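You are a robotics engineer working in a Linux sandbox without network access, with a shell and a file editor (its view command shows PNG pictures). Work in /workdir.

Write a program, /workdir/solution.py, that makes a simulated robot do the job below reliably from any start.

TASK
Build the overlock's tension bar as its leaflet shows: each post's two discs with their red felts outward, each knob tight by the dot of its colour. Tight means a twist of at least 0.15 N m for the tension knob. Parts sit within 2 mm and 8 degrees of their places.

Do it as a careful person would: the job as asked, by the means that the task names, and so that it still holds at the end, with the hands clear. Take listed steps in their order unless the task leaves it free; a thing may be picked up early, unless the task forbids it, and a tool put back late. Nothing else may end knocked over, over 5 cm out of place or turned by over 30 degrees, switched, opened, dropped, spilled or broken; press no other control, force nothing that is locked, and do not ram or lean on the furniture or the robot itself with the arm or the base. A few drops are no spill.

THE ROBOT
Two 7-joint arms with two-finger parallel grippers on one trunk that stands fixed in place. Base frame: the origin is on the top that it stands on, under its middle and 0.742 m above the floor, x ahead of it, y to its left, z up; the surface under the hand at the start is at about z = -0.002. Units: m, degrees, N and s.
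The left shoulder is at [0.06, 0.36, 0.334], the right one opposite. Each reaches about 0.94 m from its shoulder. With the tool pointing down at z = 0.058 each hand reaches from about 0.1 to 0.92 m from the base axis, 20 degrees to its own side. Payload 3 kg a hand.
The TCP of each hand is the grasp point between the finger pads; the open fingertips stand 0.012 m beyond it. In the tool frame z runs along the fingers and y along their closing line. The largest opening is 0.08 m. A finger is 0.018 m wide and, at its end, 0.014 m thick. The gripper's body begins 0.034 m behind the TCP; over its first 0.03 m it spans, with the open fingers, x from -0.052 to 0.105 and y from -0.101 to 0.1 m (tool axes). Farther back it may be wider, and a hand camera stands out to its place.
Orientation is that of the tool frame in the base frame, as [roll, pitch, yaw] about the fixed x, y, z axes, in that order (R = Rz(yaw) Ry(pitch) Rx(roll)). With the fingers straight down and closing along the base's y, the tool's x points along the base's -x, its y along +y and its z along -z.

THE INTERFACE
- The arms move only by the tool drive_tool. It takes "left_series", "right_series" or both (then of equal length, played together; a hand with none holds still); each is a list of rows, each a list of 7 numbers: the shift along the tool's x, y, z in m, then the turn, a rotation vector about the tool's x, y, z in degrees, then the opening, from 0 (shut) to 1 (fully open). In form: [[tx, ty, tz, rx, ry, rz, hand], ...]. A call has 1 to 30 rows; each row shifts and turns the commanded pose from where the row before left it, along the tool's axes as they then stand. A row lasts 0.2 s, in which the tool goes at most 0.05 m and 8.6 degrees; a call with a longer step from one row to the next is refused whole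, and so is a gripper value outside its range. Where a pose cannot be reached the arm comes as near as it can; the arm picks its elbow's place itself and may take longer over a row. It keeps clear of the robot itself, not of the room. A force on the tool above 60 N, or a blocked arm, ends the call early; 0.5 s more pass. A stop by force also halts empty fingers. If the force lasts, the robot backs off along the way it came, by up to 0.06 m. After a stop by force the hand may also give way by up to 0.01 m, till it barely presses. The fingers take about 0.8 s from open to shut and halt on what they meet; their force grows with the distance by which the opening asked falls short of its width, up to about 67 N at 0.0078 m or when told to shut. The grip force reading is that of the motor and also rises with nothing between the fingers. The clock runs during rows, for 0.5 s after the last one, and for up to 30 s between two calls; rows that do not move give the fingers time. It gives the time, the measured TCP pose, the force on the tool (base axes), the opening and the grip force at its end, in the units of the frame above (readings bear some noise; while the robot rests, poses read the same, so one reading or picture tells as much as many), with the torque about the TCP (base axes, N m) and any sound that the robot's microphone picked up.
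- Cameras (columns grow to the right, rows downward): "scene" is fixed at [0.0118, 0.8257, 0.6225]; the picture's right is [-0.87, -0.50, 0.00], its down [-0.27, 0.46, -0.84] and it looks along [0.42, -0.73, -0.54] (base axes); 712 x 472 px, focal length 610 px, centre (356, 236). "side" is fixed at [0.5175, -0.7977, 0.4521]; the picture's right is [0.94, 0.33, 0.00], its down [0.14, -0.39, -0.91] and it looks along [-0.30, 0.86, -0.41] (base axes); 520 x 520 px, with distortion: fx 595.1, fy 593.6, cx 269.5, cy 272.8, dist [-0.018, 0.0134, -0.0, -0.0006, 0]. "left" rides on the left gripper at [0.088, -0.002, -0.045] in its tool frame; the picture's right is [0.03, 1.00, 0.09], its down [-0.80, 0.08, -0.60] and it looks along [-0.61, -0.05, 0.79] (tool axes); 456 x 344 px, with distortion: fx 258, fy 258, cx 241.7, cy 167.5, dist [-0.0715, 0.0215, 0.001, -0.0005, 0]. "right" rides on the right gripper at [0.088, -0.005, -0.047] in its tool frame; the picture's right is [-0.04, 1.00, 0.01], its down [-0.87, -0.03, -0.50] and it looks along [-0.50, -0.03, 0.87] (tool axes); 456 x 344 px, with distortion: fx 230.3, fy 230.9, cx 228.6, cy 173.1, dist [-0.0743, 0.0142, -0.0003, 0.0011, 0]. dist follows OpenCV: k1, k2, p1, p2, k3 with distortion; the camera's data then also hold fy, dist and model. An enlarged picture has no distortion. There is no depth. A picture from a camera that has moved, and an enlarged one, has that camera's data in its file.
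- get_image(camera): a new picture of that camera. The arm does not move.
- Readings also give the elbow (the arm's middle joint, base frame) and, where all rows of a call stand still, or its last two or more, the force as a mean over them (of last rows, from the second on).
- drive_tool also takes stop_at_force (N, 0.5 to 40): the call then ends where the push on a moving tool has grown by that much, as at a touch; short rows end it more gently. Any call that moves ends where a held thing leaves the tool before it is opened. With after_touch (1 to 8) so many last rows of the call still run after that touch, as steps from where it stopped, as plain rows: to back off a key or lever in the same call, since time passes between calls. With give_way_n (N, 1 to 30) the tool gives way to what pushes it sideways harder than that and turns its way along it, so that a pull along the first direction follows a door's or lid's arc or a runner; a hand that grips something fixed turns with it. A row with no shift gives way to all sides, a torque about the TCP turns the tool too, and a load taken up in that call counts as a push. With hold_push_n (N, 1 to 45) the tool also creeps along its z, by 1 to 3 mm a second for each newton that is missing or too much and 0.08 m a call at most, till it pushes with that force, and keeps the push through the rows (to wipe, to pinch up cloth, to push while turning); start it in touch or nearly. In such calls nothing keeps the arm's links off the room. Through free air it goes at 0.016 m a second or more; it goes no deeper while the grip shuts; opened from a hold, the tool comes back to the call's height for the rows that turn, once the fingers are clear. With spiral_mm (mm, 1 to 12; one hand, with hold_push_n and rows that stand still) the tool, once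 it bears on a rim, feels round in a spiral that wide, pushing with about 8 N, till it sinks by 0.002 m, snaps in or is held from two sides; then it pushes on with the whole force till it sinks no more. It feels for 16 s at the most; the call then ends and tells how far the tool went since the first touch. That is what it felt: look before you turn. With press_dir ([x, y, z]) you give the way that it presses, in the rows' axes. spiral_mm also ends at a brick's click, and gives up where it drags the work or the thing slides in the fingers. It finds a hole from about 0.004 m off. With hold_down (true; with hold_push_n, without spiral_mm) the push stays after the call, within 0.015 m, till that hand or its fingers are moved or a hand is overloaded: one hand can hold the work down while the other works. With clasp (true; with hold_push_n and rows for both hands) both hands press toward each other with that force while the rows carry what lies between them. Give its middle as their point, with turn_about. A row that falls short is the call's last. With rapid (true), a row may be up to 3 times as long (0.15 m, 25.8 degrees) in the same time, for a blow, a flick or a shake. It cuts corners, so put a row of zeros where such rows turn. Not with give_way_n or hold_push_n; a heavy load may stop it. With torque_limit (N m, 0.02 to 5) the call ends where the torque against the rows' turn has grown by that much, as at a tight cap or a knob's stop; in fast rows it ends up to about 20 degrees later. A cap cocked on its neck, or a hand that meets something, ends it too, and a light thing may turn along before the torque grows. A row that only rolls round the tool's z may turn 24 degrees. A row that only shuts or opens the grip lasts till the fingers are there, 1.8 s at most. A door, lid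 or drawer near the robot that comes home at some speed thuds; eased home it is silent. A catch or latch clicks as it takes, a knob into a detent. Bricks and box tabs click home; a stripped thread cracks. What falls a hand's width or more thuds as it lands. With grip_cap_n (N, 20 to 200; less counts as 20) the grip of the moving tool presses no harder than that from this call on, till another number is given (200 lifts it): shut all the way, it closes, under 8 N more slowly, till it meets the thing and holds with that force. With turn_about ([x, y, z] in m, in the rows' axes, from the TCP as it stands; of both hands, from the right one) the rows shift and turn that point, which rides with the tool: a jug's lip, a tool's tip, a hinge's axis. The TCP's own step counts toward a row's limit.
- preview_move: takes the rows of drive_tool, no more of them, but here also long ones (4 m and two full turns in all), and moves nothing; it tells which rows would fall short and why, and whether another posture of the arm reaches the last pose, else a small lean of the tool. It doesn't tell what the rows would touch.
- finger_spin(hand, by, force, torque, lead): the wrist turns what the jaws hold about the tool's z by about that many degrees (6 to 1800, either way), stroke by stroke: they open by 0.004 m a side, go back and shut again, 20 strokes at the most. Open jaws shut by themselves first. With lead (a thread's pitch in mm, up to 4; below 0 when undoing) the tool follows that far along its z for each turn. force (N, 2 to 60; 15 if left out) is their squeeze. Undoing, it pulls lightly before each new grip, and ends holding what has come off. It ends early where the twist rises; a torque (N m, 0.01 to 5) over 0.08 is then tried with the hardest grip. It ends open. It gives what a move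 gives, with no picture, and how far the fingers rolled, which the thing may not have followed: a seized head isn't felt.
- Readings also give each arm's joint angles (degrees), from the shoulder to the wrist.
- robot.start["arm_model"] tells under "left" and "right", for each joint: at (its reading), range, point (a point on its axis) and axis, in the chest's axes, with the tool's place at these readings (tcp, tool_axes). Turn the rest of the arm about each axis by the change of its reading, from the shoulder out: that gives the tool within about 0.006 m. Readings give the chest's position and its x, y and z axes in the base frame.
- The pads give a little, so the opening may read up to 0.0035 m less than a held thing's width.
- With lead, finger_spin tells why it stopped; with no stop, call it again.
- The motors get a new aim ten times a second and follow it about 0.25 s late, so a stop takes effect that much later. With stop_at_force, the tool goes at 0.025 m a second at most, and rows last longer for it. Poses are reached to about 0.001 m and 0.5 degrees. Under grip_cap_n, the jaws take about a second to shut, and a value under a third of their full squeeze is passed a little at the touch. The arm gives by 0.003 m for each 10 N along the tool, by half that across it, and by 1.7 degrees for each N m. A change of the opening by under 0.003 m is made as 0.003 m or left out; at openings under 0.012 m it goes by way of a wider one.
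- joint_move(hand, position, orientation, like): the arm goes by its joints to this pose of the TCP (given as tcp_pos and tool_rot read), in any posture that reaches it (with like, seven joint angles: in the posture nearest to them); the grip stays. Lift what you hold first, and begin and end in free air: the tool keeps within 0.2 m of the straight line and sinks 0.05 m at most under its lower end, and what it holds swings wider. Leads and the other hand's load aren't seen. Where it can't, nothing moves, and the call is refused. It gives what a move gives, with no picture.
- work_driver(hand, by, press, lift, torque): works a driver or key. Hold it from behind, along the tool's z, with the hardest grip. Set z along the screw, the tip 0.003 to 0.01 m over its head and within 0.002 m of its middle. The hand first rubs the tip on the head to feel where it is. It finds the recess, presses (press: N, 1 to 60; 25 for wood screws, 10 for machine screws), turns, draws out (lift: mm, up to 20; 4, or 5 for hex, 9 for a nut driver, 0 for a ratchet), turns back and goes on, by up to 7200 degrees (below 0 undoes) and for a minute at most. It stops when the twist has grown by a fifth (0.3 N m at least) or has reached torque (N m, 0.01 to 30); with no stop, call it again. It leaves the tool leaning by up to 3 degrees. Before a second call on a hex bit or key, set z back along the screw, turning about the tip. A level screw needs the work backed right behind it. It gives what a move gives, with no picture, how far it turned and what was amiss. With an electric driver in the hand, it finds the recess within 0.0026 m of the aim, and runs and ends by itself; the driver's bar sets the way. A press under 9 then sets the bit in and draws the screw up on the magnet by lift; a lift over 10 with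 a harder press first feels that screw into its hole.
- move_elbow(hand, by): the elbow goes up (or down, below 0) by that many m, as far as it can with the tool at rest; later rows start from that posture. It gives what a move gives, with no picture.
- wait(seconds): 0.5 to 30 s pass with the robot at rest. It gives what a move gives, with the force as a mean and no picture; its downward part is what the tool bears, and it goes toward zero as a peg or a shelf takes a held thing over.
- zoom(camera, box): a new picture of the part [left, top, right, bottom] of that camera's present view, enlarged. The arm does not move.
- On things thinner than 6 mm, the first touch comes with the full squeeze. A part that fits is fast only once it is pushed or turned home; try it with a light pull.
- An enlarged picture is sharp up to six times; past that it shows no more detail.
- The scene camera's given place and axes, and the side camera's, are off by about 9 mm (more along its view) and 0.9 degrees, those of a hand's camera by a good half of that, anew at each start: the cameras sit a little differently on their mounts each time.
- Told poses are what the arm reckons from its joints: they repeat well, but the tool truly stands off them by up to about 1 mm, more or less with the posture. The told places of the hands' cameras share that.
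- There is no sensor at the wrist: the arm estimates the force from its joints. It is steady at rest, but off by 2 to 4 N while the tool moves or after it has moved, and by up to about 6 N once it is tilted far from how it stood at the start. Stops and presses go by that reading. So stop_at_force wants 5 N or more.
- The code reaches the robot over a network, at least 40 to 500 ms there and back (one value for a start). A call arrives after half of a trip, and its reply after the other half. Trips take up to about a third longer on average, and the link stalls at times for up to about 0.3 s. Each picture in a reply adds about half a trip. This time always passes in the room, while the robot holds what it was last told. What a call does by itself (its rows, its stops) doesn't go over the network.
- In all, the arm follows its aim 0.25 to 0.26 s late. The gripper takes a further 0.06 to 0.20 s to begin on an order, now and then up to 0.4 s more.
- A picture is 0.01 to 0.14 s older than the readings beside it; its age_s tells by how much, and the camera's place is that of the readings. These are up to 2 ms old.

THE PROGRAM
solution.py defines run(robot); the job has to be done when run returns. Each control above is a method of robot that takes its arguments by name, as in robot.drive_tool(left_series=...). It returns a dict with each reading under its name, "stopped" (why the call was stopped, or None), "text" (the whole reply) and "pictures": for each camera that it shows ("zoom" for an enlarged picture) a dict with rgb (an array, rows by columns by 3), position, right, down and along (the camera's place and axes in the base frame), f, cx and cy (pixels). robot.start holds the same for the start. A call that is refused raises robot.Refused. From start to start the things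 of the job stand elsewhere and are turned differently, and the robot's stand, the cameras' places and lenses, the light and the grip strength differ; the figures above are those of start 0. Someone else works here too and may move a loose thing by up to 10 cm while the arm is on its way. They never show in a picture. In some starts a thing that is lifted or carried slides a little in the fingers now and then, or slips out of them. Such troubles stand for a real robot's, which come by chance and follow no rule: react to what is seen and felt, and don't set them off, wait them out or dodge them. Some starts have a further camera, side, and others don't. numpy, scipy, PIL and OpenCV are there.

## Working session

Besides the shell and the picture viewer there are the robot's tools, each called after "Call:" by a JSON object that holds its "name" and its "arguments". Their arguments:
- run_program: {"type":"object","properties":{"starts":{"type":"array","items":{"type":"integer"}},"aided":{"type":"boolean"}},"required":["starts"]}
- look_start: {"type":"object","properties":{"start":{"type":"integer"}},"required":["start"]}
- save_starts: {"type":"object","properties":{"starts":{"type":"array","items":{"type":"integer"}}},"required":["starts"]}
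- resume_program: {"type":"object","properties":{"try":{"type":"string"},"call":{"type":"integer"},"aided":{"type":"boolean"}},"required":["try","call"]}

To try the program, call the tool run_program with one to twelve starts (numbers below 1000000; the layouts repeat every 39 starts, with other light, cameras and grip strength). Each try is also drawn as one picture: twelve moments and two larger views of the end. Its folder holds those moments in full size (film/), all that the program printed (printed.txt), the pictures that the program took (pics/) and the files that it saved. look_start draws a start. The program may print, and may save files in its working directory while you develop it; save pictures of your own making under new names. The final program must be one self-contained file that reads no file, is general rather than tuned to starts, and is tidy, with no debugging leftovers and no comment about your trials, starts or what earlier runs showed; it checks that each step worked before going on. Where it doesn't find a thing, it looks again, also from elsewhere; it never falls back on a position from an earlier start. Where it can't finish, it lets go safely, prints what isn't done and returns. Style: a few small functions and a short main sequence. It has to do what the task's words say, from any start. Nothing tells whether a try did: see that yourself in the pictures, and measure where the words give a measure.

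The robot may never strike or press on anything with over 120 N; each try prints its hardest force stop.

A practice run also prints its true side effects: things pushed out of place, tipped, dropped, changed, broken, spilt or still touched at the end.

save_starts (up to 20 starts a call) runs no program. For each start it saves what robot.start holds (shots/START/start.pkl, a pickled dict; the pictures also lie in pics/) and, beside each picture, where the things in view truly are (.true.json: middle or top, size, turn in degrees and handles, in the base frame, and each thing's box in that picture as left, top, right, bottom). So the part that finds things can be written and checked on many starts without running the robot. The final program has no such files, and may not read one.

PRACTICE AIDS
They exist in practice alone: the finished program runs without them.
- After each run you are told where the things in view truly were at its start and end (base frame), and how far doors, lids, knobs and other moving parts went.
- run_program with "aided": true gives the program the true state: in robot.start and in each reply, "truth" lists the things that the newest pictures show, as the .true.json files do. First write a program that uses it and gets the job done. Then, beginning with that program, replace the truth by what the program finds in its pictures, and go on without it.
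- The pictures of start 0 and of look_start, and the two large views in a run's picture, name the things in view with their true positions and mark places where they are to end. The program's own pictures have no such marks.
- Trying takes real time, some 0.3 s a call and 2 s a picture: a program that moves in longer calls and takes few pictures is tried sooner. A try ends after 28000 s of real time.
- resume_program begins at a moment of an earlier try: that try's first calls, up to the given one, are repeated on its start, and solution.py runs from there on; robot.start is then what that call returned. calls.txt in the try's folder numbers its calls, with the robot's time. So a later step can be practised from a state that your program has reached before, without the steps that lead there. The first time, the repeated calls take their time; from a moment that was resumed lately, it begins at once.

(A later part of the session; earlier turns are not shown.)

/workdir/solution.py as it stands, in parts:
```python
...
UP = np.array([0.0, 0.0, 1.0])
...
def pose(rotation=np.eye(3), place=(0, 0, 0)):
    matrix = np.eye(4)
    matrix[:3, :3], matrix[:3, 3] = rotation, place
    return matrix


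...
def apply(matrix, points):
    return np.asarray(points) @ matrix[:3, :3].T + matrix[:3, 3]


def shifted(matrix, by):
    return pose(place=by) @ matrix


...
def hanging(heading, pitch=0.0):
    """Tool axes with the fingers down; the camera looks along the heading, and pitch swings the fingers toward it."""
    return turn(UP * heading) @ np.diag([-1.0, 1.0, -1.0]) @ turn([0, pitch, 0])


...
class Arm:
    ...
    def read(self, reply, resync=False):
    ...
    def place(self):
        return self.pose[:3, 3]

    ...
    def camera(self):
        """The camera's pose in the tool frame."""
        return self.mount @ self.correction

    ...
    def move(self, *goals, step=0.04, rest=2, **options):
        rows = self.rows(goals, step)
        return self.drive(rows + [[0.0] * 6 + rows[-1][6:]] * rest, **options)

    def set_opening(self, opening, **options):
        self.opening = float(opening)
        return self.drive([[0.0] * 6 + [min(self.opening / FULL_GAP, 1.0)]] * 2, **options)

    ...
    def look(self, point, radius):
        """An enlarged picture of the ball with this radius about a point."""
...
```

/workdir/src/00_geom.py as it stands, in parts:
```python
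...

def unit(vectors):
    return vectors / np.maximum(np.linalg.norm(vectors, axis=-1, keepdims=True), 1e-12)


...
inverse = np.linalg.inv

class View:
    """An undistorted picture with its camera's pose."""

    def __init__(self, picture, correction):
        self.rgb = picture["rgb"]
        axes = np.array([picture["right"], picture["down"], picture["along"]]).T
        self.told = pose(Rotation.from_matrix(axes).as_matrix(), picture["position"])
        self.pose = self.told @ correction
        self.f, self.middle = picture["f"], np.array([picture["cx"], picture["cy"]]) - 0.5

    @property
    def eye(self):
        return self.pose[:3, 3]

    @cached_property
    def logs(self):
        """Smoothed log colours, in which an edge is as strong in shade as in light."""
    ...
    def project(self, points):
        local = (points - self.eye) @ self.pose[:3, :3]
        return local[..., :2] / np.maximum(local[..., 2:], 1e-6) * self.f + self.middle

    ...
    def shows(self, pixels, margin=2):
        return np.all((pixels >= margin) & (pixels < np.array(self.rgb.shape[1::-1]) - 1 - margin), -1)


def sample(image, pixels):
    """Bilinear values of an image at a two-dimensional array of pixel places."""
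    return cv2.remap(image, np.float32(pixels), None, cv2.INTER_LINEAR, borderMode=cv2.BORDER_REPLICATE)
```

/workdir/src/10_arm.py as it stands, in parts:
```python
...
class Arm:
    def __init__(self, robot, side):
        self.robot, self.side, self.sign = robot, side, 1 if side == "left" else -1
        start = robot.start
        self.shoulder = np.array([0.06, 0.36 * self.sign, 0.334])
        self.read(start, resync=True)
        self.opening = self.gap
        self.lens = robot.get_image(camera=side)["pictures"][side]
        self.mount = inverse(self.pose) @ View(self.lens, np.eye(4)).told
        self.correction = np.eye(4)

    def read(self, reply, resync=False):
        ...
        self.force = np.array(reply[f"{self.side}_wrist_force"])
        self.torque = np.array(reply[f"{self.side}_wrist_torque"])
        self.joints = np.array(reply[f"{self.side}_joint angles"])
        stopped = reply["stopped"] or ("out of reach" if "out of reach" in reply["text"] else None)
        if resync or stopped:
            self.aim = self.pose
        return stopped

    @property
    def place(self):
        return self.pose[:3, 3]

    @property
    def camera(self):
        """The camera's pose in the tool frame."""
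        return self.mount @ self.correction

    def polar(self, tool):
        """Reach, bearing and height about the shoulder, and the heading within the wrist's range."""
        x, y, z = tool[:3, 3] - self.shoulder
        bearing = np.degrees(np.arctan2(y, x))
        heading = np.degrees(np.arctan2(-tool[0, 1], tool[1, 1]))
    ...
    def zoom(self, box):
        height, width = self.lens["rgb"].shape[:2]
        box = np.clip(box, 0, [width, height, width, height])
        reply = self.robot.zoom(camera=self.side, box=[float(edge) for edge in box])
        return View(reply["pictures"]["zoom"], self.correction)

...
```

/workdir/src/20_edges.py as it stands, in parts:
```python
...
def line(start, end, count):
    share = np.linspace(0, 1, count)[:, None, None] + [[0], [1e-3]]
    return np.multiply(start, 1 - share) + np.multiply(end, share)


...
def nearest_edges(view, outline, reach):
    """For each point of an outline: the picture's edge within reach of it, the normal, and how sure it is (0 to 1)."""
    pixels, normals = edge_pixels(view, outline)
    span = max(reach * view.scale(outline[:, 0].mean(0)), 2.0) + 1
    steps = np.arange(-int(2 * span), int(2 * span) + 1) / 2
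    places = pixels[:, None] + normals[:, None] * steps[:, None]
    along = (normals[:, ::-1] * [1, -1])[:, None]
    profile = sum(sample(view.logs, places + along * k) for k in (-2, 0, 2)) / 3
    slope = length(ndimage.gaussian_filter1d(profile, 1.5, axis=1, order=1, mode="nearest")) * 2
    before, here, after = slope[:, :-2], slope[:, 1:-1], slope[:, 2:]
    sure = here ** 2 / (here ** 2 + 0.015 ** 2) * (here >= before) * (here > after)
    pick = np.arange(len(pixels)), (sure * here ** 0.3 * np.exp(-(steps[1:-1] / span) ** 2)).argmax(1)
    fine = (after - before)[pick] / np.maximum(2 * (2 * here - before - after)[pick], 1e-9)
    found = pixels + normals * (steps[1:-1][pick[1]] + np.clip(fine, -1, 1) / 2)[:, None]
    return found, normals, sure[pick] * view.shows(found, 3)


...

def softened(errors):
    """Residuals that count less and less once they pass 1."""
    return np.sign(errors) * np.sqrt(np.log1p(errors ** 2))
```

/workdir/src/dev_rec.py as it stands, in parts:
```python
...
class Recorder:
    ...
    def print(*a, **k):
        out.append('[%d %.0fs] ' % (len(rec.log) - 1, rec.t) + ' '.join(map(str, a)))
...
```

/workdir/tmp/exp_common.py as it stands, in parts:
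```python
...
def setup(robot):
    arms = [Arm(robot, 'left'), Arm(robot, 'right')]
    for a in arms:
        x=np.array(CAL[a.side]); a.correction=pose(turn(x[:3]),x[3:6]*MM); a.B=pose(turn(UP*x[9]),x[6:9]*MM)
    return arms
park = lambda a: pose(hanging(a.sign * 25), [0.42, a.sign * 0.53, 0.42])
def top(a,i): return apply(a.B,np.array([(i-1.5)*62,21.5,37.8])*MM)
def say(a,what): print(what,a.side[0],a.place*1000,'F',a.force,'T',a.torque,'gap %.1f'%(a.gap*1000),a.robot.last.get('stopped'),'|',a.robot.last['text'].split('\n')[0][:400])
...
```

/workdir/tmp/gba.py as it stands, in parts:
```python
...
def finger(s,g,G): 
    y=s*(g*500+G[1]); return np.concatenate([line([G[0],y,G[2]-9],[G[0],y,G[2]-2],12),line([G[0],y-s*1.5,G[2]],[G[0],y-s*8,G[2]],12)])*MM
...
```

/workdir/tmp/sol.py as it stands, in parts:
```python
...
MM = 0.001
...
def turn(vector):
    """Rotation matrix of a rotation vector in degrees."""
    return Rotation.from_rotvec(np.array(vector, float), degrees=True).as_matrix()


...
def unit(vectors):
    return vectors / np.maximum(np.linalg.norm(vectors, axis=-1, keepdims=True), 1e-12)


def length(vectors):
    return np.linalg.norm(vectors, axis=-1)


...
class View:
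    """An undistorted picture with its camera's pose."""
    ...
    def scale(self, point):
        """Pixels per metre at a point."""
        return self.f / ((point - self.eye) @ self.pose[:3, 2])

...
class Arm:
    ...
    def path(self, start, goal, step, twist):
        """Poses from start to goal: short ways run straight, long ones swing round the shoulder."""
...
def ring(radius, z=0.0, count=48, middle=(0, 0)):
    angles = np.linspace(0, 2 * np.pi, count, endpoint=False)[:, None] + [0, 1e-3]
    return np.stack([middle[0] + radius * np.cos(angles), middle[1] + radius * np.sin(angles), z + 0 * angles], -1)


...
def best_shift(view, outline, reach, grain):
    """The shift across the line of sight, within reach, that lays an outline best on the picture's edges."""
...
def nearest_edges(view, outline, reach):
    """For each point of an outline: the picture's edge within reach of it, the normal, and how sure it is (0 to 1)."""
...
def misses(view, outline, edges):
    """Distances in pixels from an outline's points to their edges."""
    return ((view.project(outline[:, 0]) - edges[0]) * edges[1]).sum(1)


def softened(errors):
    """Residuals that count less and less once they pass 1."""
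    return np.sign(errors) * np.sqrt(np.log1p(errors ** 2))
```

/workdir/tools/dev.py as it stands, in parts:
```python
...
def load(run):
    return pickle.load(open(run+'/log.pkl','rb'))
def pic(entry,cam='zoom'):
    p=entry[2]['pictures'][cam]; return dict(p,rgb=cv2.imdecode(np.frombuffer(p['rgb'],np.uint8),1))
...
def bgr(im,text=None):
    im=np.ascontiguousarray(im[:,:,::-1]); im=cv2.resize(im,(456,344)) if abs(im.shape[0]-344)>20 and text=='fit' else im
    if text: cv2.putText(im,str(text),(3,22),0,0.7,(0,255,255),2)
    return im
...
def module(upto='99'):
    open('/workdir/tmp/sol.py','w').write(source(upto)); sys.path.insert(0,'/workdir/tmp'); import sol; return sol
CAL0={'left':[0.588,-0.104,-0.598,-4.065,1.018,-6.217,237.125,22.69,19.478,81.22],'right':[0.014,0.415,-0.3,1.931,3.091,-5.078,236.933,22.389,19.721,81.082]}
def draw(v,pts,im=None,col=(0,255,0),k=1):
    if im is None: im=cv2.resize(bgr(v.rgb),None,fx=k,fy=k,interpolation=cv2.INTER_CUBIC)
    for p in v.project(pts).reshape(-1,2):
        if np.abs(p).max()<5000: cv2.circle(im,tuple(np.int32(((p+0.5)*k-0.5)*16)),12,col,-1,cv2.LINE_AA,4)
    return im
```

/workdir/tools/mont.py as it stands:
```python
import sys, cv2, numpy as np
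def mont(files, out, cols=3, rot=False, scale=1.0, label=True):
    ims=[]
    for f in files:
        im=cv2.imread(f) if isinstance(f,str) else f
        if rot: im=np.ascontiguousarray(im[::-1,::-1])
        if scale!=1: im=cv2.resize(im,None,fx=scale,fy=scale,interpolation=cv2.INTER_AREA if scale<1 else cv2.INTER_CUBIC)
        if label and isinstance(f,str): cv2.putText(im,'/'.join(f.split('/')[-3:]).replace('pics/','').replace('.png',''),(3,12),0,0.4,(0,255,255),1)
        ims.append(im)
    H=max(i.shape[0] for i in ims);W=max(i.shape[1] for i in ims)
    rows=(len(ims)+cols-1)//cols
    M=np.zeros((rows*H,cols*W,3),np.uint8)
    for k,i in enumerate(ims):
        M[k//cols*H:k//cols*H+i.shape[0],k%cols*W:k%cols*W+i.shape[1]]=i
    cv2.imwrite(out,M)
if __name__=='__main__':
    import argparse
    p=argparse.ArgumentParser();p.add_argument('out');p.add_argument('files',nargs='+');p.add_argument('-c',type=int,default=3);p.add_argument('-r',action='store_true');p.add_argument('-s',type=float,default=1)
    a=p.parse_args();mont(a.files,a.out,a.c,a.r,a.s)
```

View /workdir/tmp/a.png

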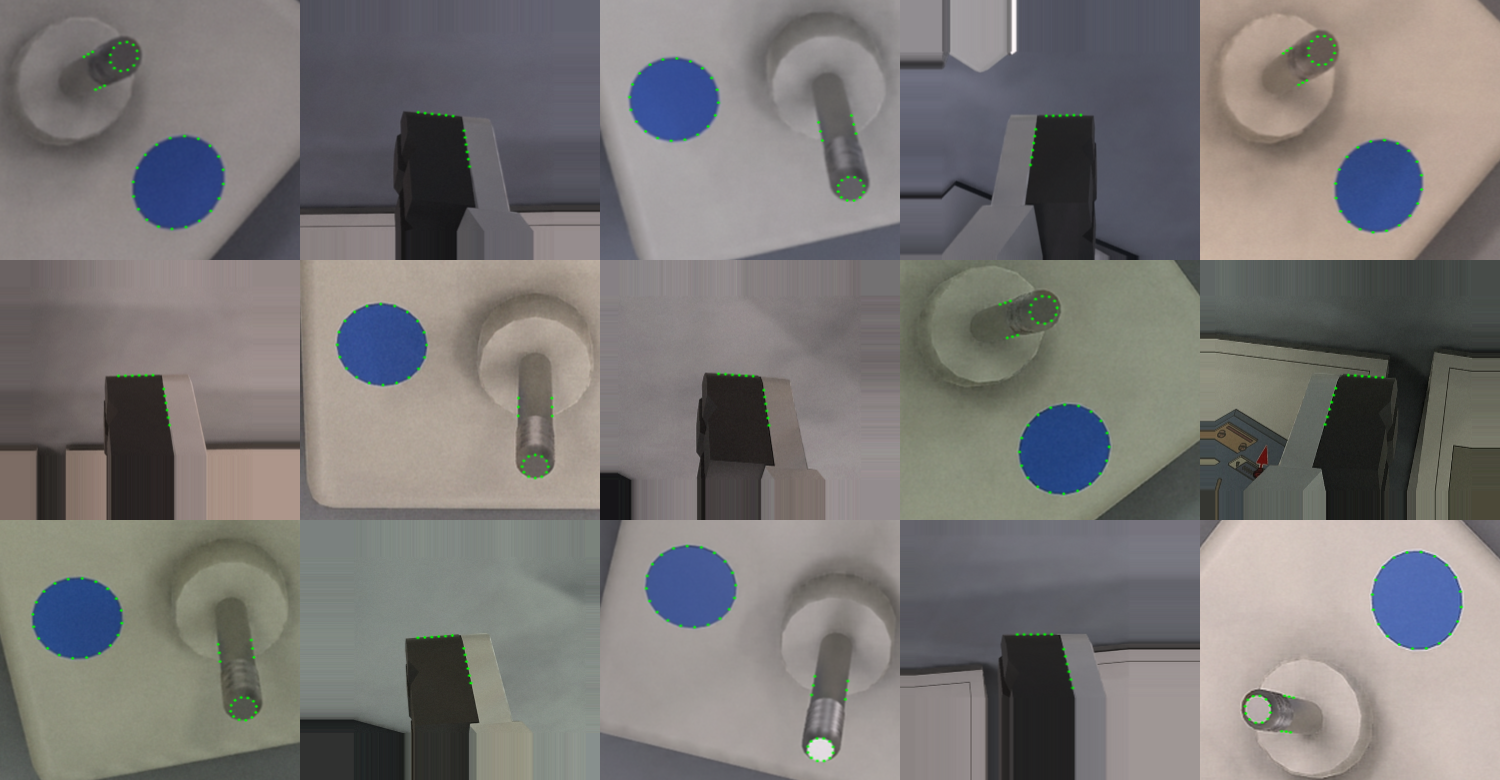

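```bash
cd /workdir && python - <<'E'
import re
for f,n in (('tmp/exp_common.py','CAL'),('tools/dev.py','CAL0')):
    s=open(f).read()
    s=re.sub(n+r"=\{'left'.*", n+"={'left':[0.314,-0.074,-0.589,-4.036,-0.079,-5.451,237.184,22.64,19.263,81.303],'right':[-0.101,0.384,-0.291,1.997,2.343,-4.327,236.893,22.243,19.324,81.015]}",s)
    s=s.replace('21.5,37.8','27,38.3'); open(f,'w').write(s)
E
cat > tmp/exp.py <<'E'


def run(robot):
    L,R=arms=setup(robot)
    for a in arms: a.move(shifted(a.aim, UP * (0.40 - a.place[2])), park(a))
    for name,a,b,p,zt,w in (('dome',R,L,(0.351,-0.134),0.0187,0.027),('felt',R,L,(0.361,-0.185),0.0187,0.027),('white',R,L,(0.455,-0.312),0.0137,0.018),('black',L,R,(0.391,0.36),0.0217,0.018),('knob',L,R,(0.356,0.299),0.0245,0.027)):
        a.opening=w+0.008
        a.move(pose(hanging(0),[0.38,0.3*a.sign,0.3]))
        for h,dz in ((0,0.15),(-30,0.06),(30,0.06),(0,0.06),(0,0.03),(0,0.017)):
            print(a.move(pose(hanging(h),[p[0]-(0.03 if h else 0),p[1],zt+dz]),rest=3)); robot.tag=('hover',name,[*p,zt]); a.look(np.array([*p,zt-0.004]),0.018)
        T=pose(hanging(0),[*p,zt+(0.005 if name in('dome','felt') else -0.002)])
        a.move(T,step=0.005); robot.tag=('around',name,[*p,zt]); a.look(a.place-UP*0.007,0.016)
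        a.set_opening(0); robot.tag=('shut',name,[*p,zt]); a.look(a.place-UP*0.007,0.016)
        a.move(shifted(T,UP*0.02),step=0.005,rest=0); a.move(shifted(T,UP*0.1),pose(hanging(0),[0.33,0.0,0.30]))
        robot.tag=('held',name); a.look(a.place-UP*0.007,0.016)
        if name!='dome' and name!='black':
            a.move(pose(hanging(-90*a.sign,45),[0.33,0.0,0.30]))
            P=apply(a.pose,[0,0,0.007]); 
            C=pose(hanging(90*a.sign)); C=shifted(C,P+[0,-a.sign*0.2,0.1]-apply(C,b.camera[:3,3])); print(b.move(C))
            for pitch in (0,30,60,90):
                print(a.move(pose(hanging(-90*a.sign,pitch),[0.33,0.0,0.30]))); robot.tag=('other',name); b.look(apply(a.pose,[0,0,0.007]),0.016)
            b.move(park(b)); a.move(pose(hanging(0),[0.33,0.0,0.30]))
        a.move(shifted(T,UP*0.1),shifted(T,UP*0.01)); a.move(T,step=0.003); a.set_opening(w+0.008); a.move(shifted(T,UP*0.1),pose(hanging(0),[0.38,0.3*a.sign,0.3]),park(a))
E
cat src/[0-9]*.py tmp/exp_common.py tmp/exp.py src/dev_rec.py > solution.py
```

```text
(no output)
```

Call:
{"name": "run_program", "arguments": {"starts": [0], "aided": true}}

```text
start 0: the program ran to its end; ended at 256 s after 160 calls; force stops 0; side effects: none; picture: runs/011_start0/film.png
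truly, at the start (base frame, m): tension bar middle [0.214, 0.026, 0.028], turned 81.0 degrees; tension disc middle [0.351, -0.134, 0.017], turned -83.0 degrees; tension disc middle [0.439, -0.117, 0.017], turned 107.0 degrees; needle spring middle [0.391, 0.36, 0.014], turned -153.0 degrees; tension disc middle [0.449, -0.168, 0.017], turned -70.0 degrees; tension disc middle [0.361, -0.185, 0.017], turned 99.0 degrees; needle spring middle [0.234, 0.327, 0.014], turned 43.0 degrees; tension disc middle [0.371, -0.237, 0.017], turned -80.0 degrees; tension disc middle [0.46, -0.219, 0.017], turned -91.0 degrees; looper spring middle [0.227, 0.255, 0.014], turned -56.0 degrees; tension disc middle [0.469, -0.27, 0.017], turned 97.0 degrees; tension disc middle [0.381, -0.287, 0.017], turned -86.0 degrees; looper spring middle [0.455, -0.312, 0.006], turned 19.0 degrees; tension knob middle [0.34, 0.347, 0.015], turned -105.0 degrees; tension knob middle [0.356, 0.299, 0.015], turned 167.0 degrees; tension knob middle [0.282, 0.378, 0.015], turned 3.0 degrees
truly, at the end (base frame, m): tension bar middle [0.214, 0.026, 0.028], turned 81.0 degrees; tension disc middle [0.349, -0.135, 0.017], turned -82.0 degrees; tension disc middle [0.437, -0.116, 0.017], turned 108.0 degrees; needle spring middle [0.391, 0.361, 0.014], turned -157.0 degrees; tension disc middle [0.448, -0.167, 0.017], turned -69.0 degrees; tension disc middle [0.36, -0.185, 0.017], turned 121.0 degrees; needle spring middle [0.234, 0.327, 0.014], turned 43.0 degrees; tension disc middle [0.37, -0.236, 0.017], turned -79.0 degrees; tension disc middle [0.459, -0.218, 0.017], turned -90.0 degrees; looper spring middle [0.227, 0.255, 0.014], turned -56.0 degrees; tension disc middle [0.469, -0.269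, 0.017], turned 98.0 degrees; tension disc middle [0.381, -0.287, 0.017], turned -85.0 degrees; looper spring middle [0.37, -0.359, 0.006], turned 18.0 degrees; tension knob middle [0.34, 0.347, 0.015], turned -105.0 degrees; tension knob middle [0.355, 0.299, 0.015], turned 167.0 degrees; tension knob middle [0.282, 0.378, 0.015], turned 3.0 degrees
real 243 s [153 237s] out of reach
```

```bash
cd /workdir && cat > tmp/f.py <<'E'
import sys; sys.path.insert(0,'tools')
from dev import *
log=load('runs/011_start0')
mont([bgr(pic(e)['rgb'][::-1,::-1],f'{i} {e[3][0]}') for i,e in enumerate(log) if e[0]=='zoom' and e[3][0] in('other','held','around') and e[3][1]!='white'],'tmp/a.png',4,scale=0.8)
E
python tmp/f.py; grep -v None runs/011_start0/out.txt
```

```text
[50 76s] out of reach
[55 82s] out of reach
[57 83s] out of reach
[86 134s] out of reach
[91 140s] out of reach
[93 141s] out of reach
[146 230s] out of reach
[151 236s] out of reach
[153 237s] out of reach
```

View /workdir/tmp/a.png

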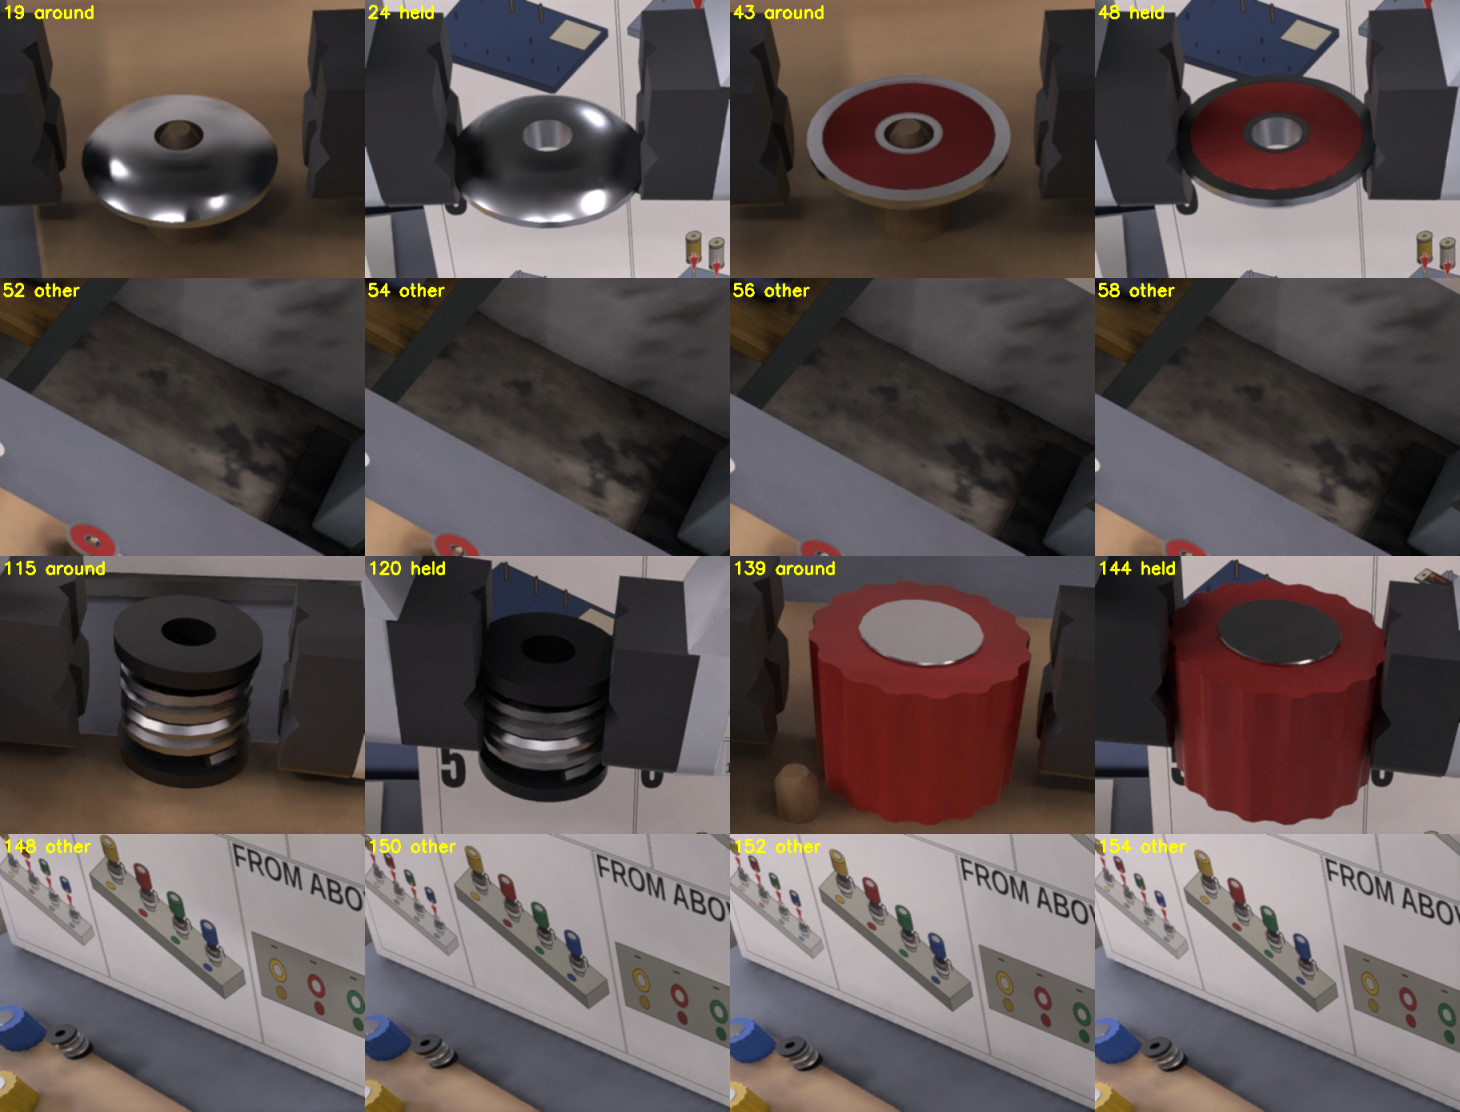

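```bash
cd /workdir && cat > tmp/pg.py <<'E'
import sys; sys.path.insert(0,'tools')
from dev import *
S=module('20'); from sol import *
log=load('runs/011_start0'); out=[]
K={'felt':([(11.5,2,.1),(4.5,2,.1),(3.3,2,.1),(13.5,2,.1),(13.5,.8,.1)],[(-2,3.3),(-1,9),(.8,13.5),(2,13.5)]),
'dome':([(3.3,2,.1),(13.5,-2,.1),(13.5,-.8,.1)],[(-2,13.5),(-.8,13.5),(1,9),(2,3.3)]),
'black':([(9,8,.1),(3.3,8,.1),(9,6,.1),(9,-6,.1),(9,-8,.1)],[(-8,9),(8,9)]),
'knob':([(7.3,9.4,.1),(13.15,9,.5),(13.15,-9.4,.5)],[(-9.4,13.15),(9,13.15)])}
for name,(rings,prof) in K.items():
    rings=np.array(rings); prof=np.array(prof)
    E=[e for e in log if e[0]=='zoom' and e[3][1]==name and e[3][0] in('hover','around')]; x=np.array(CAL0[E[0][1]['camera']]); C=pose(turn(x[:3]),x[3:6]*MM)
    V=[View(pic(e),C) for e in E]; c=np.array(E[0][3][2])/MM-UP*rings[0,1]
    p=np.r_[rings[:,:2].ravel(),np.tile(c,len(V))]; n=len(rings)*2
    O=lambda p:np.concatenate([ring(r,z,72) for r,z in p[:n].reshape(-1,2)]); tol=np.repeat(rings[:,2],72)
    W=lambda p,k:(O(p)+p[n+3*k:n+3*k+3])*MM
    for it,reach in enumerate((0.6,.5,.5,.4,.3,.3)):
        obs=[]
        for k,v in enumerate(V):
            P=O(np.r_[rings[:,:2].ravel()])[:,0]; Q=P[:,None]+unit(v.eye/MM-c-P)[:,None]*np.array([.5,1,2,4,8])[:,None]
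            vis=~(length(Q[...,:2])<np.interp(Q[...,2],*prof.T,0,0)).any(1)
            if it==0: p[n+3*k:n+3*k+3]+=best_shift(v,W(p,k)[vis],2*MM,0.2*MM)[0]/MM
            obs.append((vis,nearest_edges(v,W(p,k)[vis],(reach if name!='knob' else 0.6)*MM)))
        def f(p):
            X=p[n:].reshape(-1,3)
            return np.concatenate([softened(misses(v,W(p,k)[o[0]],o[1])/(tol[o[0]]*MM*v.scale(c*MM)))*o[1][2] for k,(v,o) in enumerate(zip(V,obs))]+[(X-X.mean(0)).ravel()/0.15,[(p[1]-rings[0,1])*100]])
        p=optimize.least_squares(f,p,max_nfev=15).x
    print(name,p[:n].reshape(-1,2).round(2).tolist()); print(p[n:].reshape(-1,3)-c)
    for k in (0,2,5,6): out.append(draw(V[k],W(p,k)[obs[k][0],0][::2])[::-1,::-1])
mont(out,'tmp/a.png',4,scale=0.85)
E
python tmp/pg.py
```

```text
felt [[11.47, 2.0], [4.42, 2.12], [3.27, 1.97], [13.42, 2.01], [13.12, 0.51]]
[[-0.301 -0.261 -0.532]
 [-0.421 -0.089 -0.359]
 [-0.46  -0.234 -0.382]
 [-0.468 -0.259 -0.323]
 [-0.431  0.015 -0.539]
 [-0.25  -0.089 -0.318]
 [-0.616 -0.053 -0.498]]
dome [[3.26, 2.0], [13.18, -2.38], [13.46, -1.02]]
[[-0.496 -0.395 -0.425]
 [-0.541 -0.437 -0.405]
 [-0.471 -0.33  -0.418]
 [-0.621 -0.18  -0.412]
 [-0.577 -0.149 -0.456]
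 [-0.601 -0.249 -0.484]
 [-0.582 -0.121 -0.496]]
black [[8.97, 8.0], [3.22, 8.07], [8.88, 5.91], [8.99, -5.87], [8.89, -7.94]]
[[-0.97   0.186 -0.424]
 [-0.989  0.411 -0.318]
 [-0.894  0.355 -0.342]
 [-0.935  0.518 -0.268]
 [-1.212  0.484 -0.572]
 [-0.953  0.418 -0.359]
 [-0.886  0.279 -0.339]]
knob [[7.45, 9.4], [13.12, 8.84], [13.16, -8.8]]
[[-0.808 -0.259 -0.057]
 [-1.066  0.29  -0.01 ]
 [-0.847 -0.092  0.023]
 [-0.968  0.026  0.013]
 [-0.907  0.012  0.328]
 [-0.99  -0.072  0.034]
 [-0.975  0.078  0.073]]
```

View /workdir/tmp/a.png

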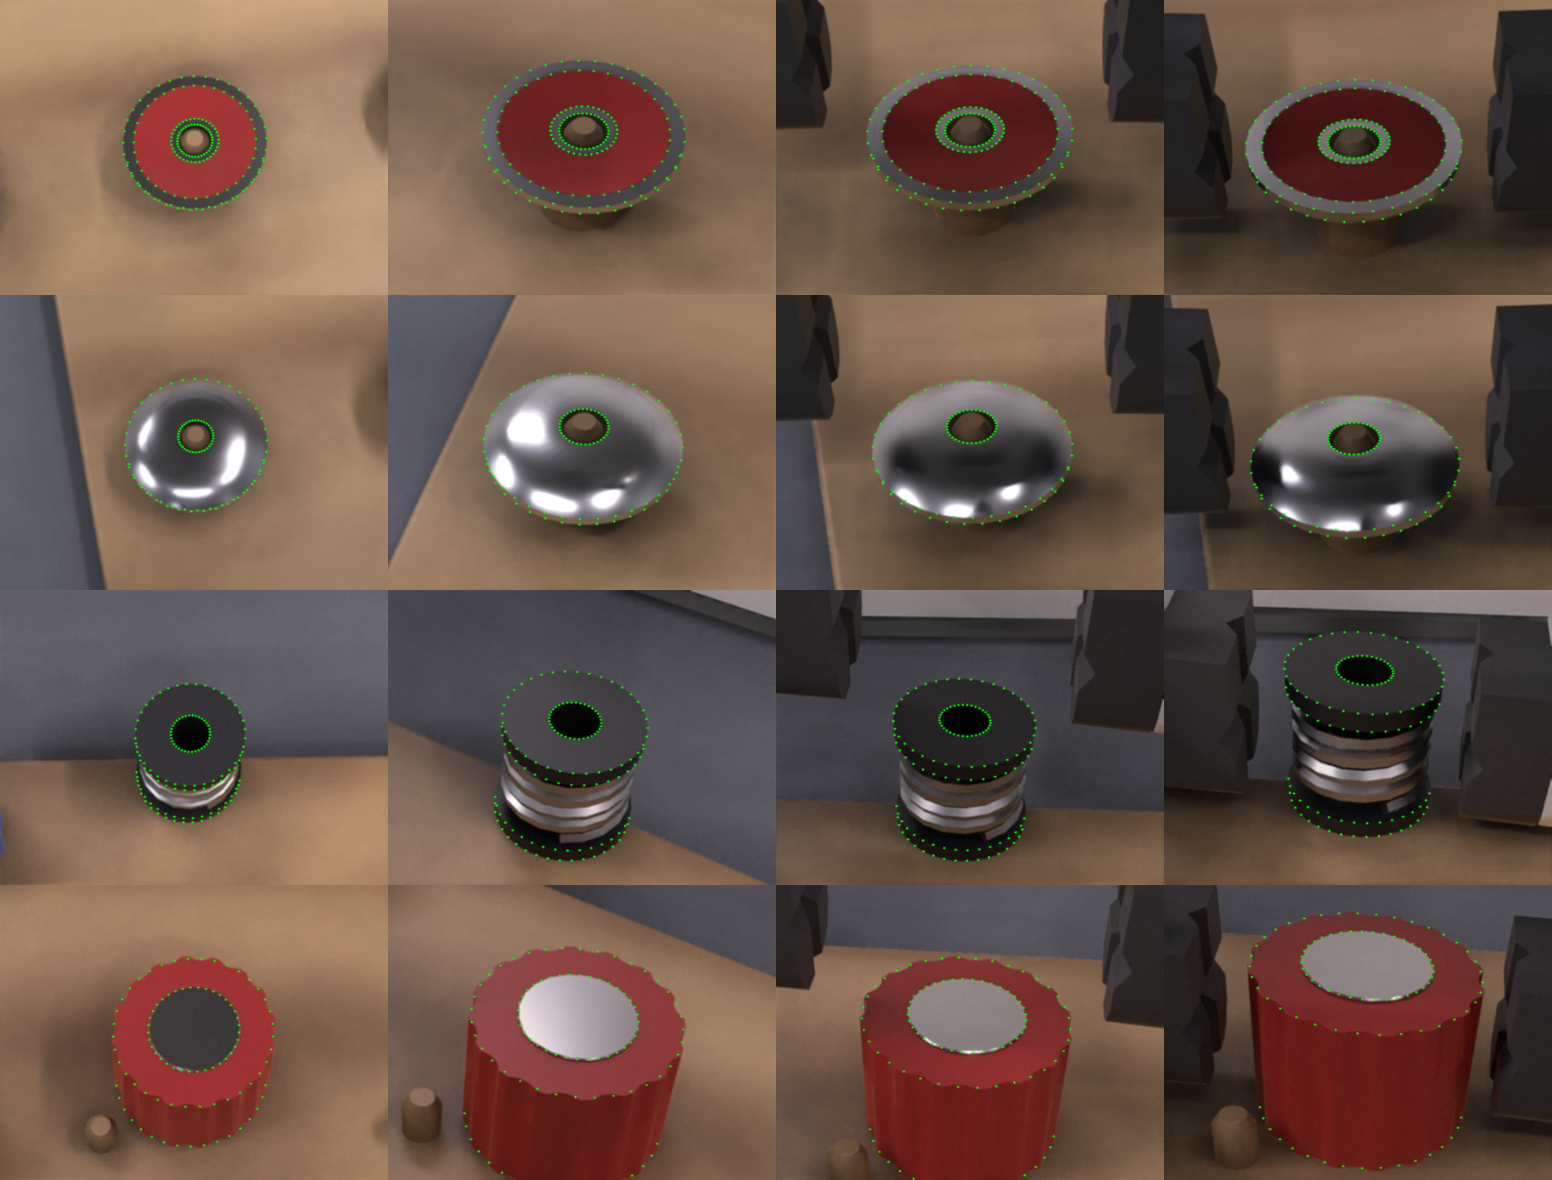

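```bash
cd /workdir && python - <<'E'
s=open('src/00_geom.py').read()
s=s.replace('''    """An undistorted picture with its camera's pose."""

    def __init__(self, picture, correction):
        self.rgb = picture["rgb"]
        axes = np.array([picture["right"], picture["down"], picture["along"]]).T
        self.told = pose(Rotation.from_matrix(axes).as_matrix(), picture["position"])
        self.pose = self.told @ correction
''','''    """An undistorted picture of a hand's camera, with the poses of that camera and that hand."""

    def __init__(self, picture, arm):
        self.rgb, self.gap = picture["rgb"], arm.gap
        self.tool = told_pose(picture) @ inverse(arm.mount)
        self.pose = self.tool @ arm.camera
''')
s=s.replace('''class View:''','''def told_pose(picture):
    axes = np.array([picture["right"], picture["down"], picture["along"]]).T
    return pose(Rotation.from_matrix(axes).as_matrix(), picture["position"])


class View:''')
s=s.replace('''

def sample(''','''
    def sees(self, points):
        """Which points are in the picture and not behind a finger."""
        local, eye = apply(inverse(self.tool), points), apply(inverse(self.tool), self.eye)
        share = np.clip((np.array([[-9], [0], [9]]) * MM - local[:, 0]) / (eye[0] - local[:, 0]), 0, 1)
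        x, y, z = np.moveaxis(local + (eye - local) * share[..., None], -1, 0) / MM
        beyond = abs(y) - self.gap / MM / 2
        hidden = (abs(x) < 9.5) & (z < 11.5) & (beyond > -0.7) & (beyond < 16.5 - np.minimum(z, 0) / 2)
        return ~hidden.any(0) & self.shows(self.project(points), 4)


def sample(''')
s=s.replace('''def unit(''','''def nudged(matrix, change):
    """A pose shifted by three lengths in mm and turned about its own origin by a rotation vector."""
    return pose(turn(change[3:]) @ matrix[:3, :3], matrix[:3, 3] + np.multiply(change[:3], MM))


def unit(''')
open('src/00_geom.py','w').write(s)
s=open('src/10_arm.py').read()
s=s.replace('''        self.mount = inverse(self.pose) @ View(self.lens, np.eye(4)).told
        self.correction = np.eye(4)
''','''        self.camera = self.mount = inverse(self.pose) @ told_pose(self.lens)
''')
s=s.replace('''    @property
    def camera(self):
        """The camera's pose in the tool frame."""
        return self.mount @ self.correction

''','')
s=s.replace('View(reply["pictures"]["zoom"], self.correction)','View(reply["pictures"]["zoom"], self)')
open('src/10_arm.py','w').write(s)
s=open('src/20_edges.py').read()
s=s[:s.index('def softened')]+'''def jacobian(function, at):
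    value = function(at)
    return value, np.array([(function(at + step) - value) / 1e-3 for step in np.eye(len(at)) * 1e-3]).T


class Match:
    """A shape's outline paired with the edges near it in one view."""

    def __init__(self, shape, guess, view, reach):
        self.view = view
        self.outline, play = shape.outline(view, guess)
        scale = view.scale(guess[:3, 3]) * MM
        self.edges = nearest_edges(view, apply(guess, self.outline), np.maximum(reach, 1.5 * play) * scale)
        self.noise = np.hypot(play * scale, 0.5)
        self.limit = np.maximum(self.noise, reach * scale / 3)

    def errors(self, guess):
        return misses(self.view, apply(guess, self.outline), self.edges)

    def weights(self, errors):
        return self.edges[2] / self.noise / np.sqrt(1 + (errors / self.limit) ** 2)

    def agreement(self, guess):
        return self.edges[2] / (1 + (self.errors(guess) / self.noise / 1.5) ** 4)


def fit(shape, guess, views, spread, reaches=(1.0, 0.7, 0.5, 0.35, 0.35)):
    """The pose near a guess (spread: six sigmas, mm and degrees) that suits the views best, and how well (0 to 1)."""
    change = np.zeros(6)
    for reach in reaches:
        matches = [Match(shape, nudged(guess, change), view, reach) for view in views]
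        for _ in range(2):
            normal, pull = np.diag(1.0 / np.square(spread)), change / np.square(spread)
            for match in matches:
                errors, slopes = jacobian(lambda c: match.errors(nudged(guess, c)), change)
                weighted = slopes.T * match.weights(errors) ** 2 / 4
                normal, pull = normal + weighted @ slopes, pull + weighted @ errors
            change = change - np.linalg.solve(normal, pull)
    agreement = np.concatenate([match.agreement(nudged(guess, change)) for match in matches])
    return nudged(guess, change), agreement.sum() / max(len(agreement), 30)
'''
s=s.replace('''    span = max(reach * view.scale(outline[:, 0].mean(0)), 2.0) + 1
    steps = np.arange(-int(2 * span), int(2 * span) + 1) / 2
''','''    if not len(pixels):
        return pixels, normals, np.zeros(0)
    span = np.clip(reach, 2, 60)[:, None] + 1
    steps = np.arange(-int(2 * span.max()), int(2 * span.max()) + 1) / 2
''').replace('''* (here >= before) * (here > after)''','''* (here >= before) * (here > after) * (abs(steps[1:-1]) < span)''').replace("the picture's edge within reach of it, the normal, and how sure it is (0 to 1)","the picture's edge within reach (pixels), the normal, and how sure it is (0 to 1)")
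open('src/20_edges.py','w').write(s)
s=open('tmp/exp_common.py').read()
s=s.replace("a.correction=pose(turn(x[:3]),x[3:6]*MM); a.B=pose(turn(UP*x[9]),x[6:9]*MM)","a.camera=a.mount@pose(turn(x[:3]),x[3:6]*MM); a.B=pose(turn(UP*x[9]),x[6:9]*MM)@pose(place=[0,0.027,0])").replace("27,38.3","0,38.3")
open('tmp/exp_common.py','w').write(s)
E
cat > src/30_shapes.py <<'E'


# ---------------------------------------------------------------- the shapes of the things (sizes in mm)

class Round:
    """A part that is round about its z axis: its profile (z, radius), and its circular edges (radius, z, play)."""

    def __init__(self, name, profile, rings, flank_play=None):
        self.name, self.profile, self.flank_play = name, np.array(profile, float), flank_play
        self.radius, self.half = self.profile[:, 1].max() * MM, self.profile[-1, 0] * MM
        circles = [ring(radius, z, int(20 + 3.7 * radius)) for radius, z, _ in rings]
        self.edges = np.concatenate(circles)
        self.play = np.repeat([play for *_, play in rings], [len(circle) for circle in circles])

    def outline(self, view, placed):
        """The edges that a view can see, in the part's frame, and the play of each point."""
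        eye = apply(inverse(placed), view.eye) / MM
        points = self.edges[:, :1]
        toward = points + unit(eye - points) * np.array([[0.4], [1], [2], [4], [8]])
        free = np.all(length(toward[..., :2]) > np.interp(toward[..., 2], *self.profile.T, 0, 0), 1)
        edges, play = self.edges[free], self.play[free]
        if self.flank_play and length(eye[:2]) > 0.5 * abs(eye[2]):
            side, end = unit(np.cross(eye, UP)) * self.radius / MM, UP * (self.half / MM - 1)
            edges = np.concatenate([edges, line(side - end, side + end, 8), line(-side - end, end - side, 8)])
            play = np.r_[play, [self.flank_play] * 16]
        seen = view.sees(apply(placed, edges[:, 0] * MM))
        return edges[seen] * MM, play[seen]


DISC = Round("disc", [(-2, 3.3), (-1, 9), (0.9, 13.4), (2, 13.4)],
             [(11.47, 2.05, 0.06), (4.43, 2.1, 0.06), (3.27, 2, 0.1), (13.43, 2, 0.1), (13.43, 0.9, 0.15), (3.27, -2, 0.1)])
SPRING = Round("spring", [(-8, 8.9), (8, 8.9)],
               [(radius, z * end, play) for end in (-1, 1) for radius, z, play in [(8.95, 8, 0.1), (3.24, 8, 0.1), (8.95, 6, 0.2)]], 0.7)
KNOB = Round("knob", [(-9, 13.1), (9, 13.1)], [(7.45, 9.5, 0.15), (13.15, 9, 0.4), (13.15, -8.8, 0.4), (3.3, -9, 0.3)], 0.4)

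COLOURS = ("yellow", "red", "green", "blue")
POSTS = np.array([[x, 0, 38.3] for x in (-93, -31, 31, 93)]) * MM
DOTS = POSTS * [1, 0, 0] - [0, 27 * MM, 0]
BAR_TOP = 22 * MM


class BarShape:
    """The bar's dots and the ends of its bare posts; its frame lies on its top, midway between the posts."""

    def __init__(self):
        self.bare = [True] * 4

    def outline(self, view, placed):
        eye = apply(inverse(placed), view.eye) / MM
        pieces = [ring(7.87, 0, 40, dot / MM) for dot in DOTS]
        for top in POSTS[self.bare] / MM:
            side = unit(np.cross(eye - top, UP)) * 2.95
            pieces += [ring(2.0, top[2], 24, top)] + [line(top + s - 2 * UP, top + s - 7 * UP, 6) for s in (side, -side)]
        edges = np.concatenate(pieces) * MM
        seen = view.sees(apply(placed, edges[:, 0]))
        return edges[seen], np.full(seen.sum(), 0.08)
E
cat >> tools/dev.py <<'E'
class FakeArm:
    def __init__(s,log,side,C=np.eye(4)):
        import sol
        s.log,s.side=log,side
        e=[e for e in log if side in e[2].get('pictures',{})][0]
        s.mount=sol.inverse(s.tool(0))@sol.told_pose(e[2]['pictures'][side]); s.camera=s.mount@C
    def reading(s,i):
        while 'left_tcp_pos' not in s.log[i][2]: i-=1
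        return s.log[i][2]
    def tool(s,i):
        import sol
        r=s.reading(i); return sol.pose(sol.Rotation.from_euler('xyz',r[s.side+'_tool_rot'],degrees=True).as_matrix(),r[s.side+'_tcp_pos'])
    def view(s,i):
        import sol
        s.gap=s.reading(i)[s.side+'_finger_gap']; return sol.View(pic(s.log[i]),s)
def cal(x):
    import sol
    x=np.array(x); return sol.pose(sol.turn(x[:3]),x[3:6]*0.001)
def fmt(P):
    return '%s ax %s'%((P[:3,3]*1000).round(2),np.degrees(np.arcsin(P[:2,2])).round(1))
E
cat > tmp/f.py <<'E'
import sys,time; sys.path.insert(0,'tools')
from dev import *
S=module('30'); from sol import *
log=load('runs/011_start0'); A={s:FakeArm(log,s,cal(CAL0[s])) for s in CAL0}; out=[]
for name,shape in (('dome',DISC),('felt',DISC),('black',SPRING),('knob',KNOB)):
    I=[i for i,e in enumerate(log) if e[0]=='zoom' and e[3][1]==name and e[3][0]!='other']; V=[A[log[i][1]['camera']].view(i) for i in I]
    P=pose(turn([180*(name=='dome'),0,0]),np.array(log[I[0]][3][2])-UP*shape.half)
    t=time.time(); P,s=fit(shape,P,V[:7],[2,2,2,3,3,1]); print(name,fmt(P),s,time.time()-t)
    H=inverse(V[6].tool)@P; print('   expect',fmt(H))
    for v in V[5:]:
        G=P if v is V[5] else v.tool@H
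        for d in ([0,0,0,0,0,0],[1.5,0,-0.8,0,3,0]):
            Q,s=fit(shape,nudged(G,d),[v],[2,2,2,5,5,1]); print('     ',fmt(inverse(G)@Q if 0 else H@inverse(G)@Q),'%.2f'%s,end='')
        print(); out.append(draw(v,apply(Q,shape.outline(v,Q)[0][:,0]))[::-1,::-1])
mont(out[3::4],'tmp/a.png',4,scale=0.85)
E
python tmp/f.py
```

```text
dome [ 350.56 -134.25   16.44] ax [-2.6 -0.2] 0.6577298444000909 0.05984902381896973
   expect [1.12 0.29 6.8 ] ax [ 2.6 -0. ]
      [1.28 0.3  7.07] ax [-0.1  0.2] 0.90      [0.62 0.33 7.17] ax [2.1 0. ] 0.71
      [0.11 0.48 7.47] ax [ 1.6 -0.1] 0.62      [0.22 0.46 7.65] ax [ 3.2 -0.4] 0.67
      [-2.05  0.1   9.03] ax [-0.7  0. ] 0.60      [-0.85  0.02  8.42] ax [ 2.5 -0.7] 0.67
      [-1.05  0.09  8.32] ax [0.8 0. ] 0.70      [ 0.93 -0.02  7.12] ax [3.4 0.2] 0.68
felt [ 360.78 -185.15   16.07] ax [-0.2  0. ] 0.7336006343207088 0.07239127159118652
   expect [1.4  0.23 6.59] ax [0.2 0.1]
      [1.17 0.29 6.52] ax [ 0. -0.] 0.88      [1.12 0.29 6.56] ax [ 0.1 -0. ] 0.88
      [1.4  0.33 6.75] ax [0.1 0. ] 0.85      [1.32 0.34 6.8 ] ax [0.2 0. ] 0.84
      [ 1.16 -0.    6.88] ax [0.3 0. ] 0.84      [ 1.12 -0.    6.91] ax [0.3 0. ] 0.84
      [ 1.59 -0.02  6.56] ax [0.2 0.1] 0.91      [ 1.55 -0.02  6.59] ax [0.2 0.1] 0.91
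black [390.08 360.39  13.39] ax [-0.3 -0.1] 0.8243477185073576 0.07198500633239746
   expect [ 0.4  -0.51  5.9 ] ax [0.3 0. ]
      [ 0.22 -0.46  6.05] ax [0.2 0.1] 0.96      [ 0.19 -0.46  6.08] ax [0.2 0.1] 0.96
      [ 0.13 -0.6   6.  ] ax [0.4 0.1] 0.94      [ 0.1  -0.59  6.01] ax [0.4 0.1] 0.94
      [ 0.25 -0.02  5.97] ax [ 0.3 -0.1] 0.95      [ 0.21 -0.01  5.99] ax [ 0.3 -0.1] 0.95
      [ 2.59 -0.15  4.26] ax [ 1.1 -1.9] 0.44      [ 2.63 -0.24  4.21] ax [-3.2 -2.6] 0.44
knob [355.22 298.97  14.92] ax [-0.   0.1] 0.8948129338283798 0.06213259696960449
   expect [ 0.25 -1.07  7.27] ax [0.2 0.1]
      [ 0.62 -1.12  7.06] ax [0.2 0.1] 0.95      [ 0.38 -1.11  7.22] ax [0.3 0.1] 0.95
      [ 0.41 -1.01  7.13] ax [0.3 0.4] 0.95      [ 0.2  -1.01  7.24] ax [0.4 0.4] 0.95
      [ 0.04 -0.07  7.34] ax [0.5 0.1] 0.96      [-0.16 -0.07  7.44] ax [0.5 0.2] 0.96
      [-0.03 -0.02  7.48] ax [ 0.4 -0.2] 0.94      [-0.22 -0.01  7.57] ax [ 0.4 -0.2] 0.94
```

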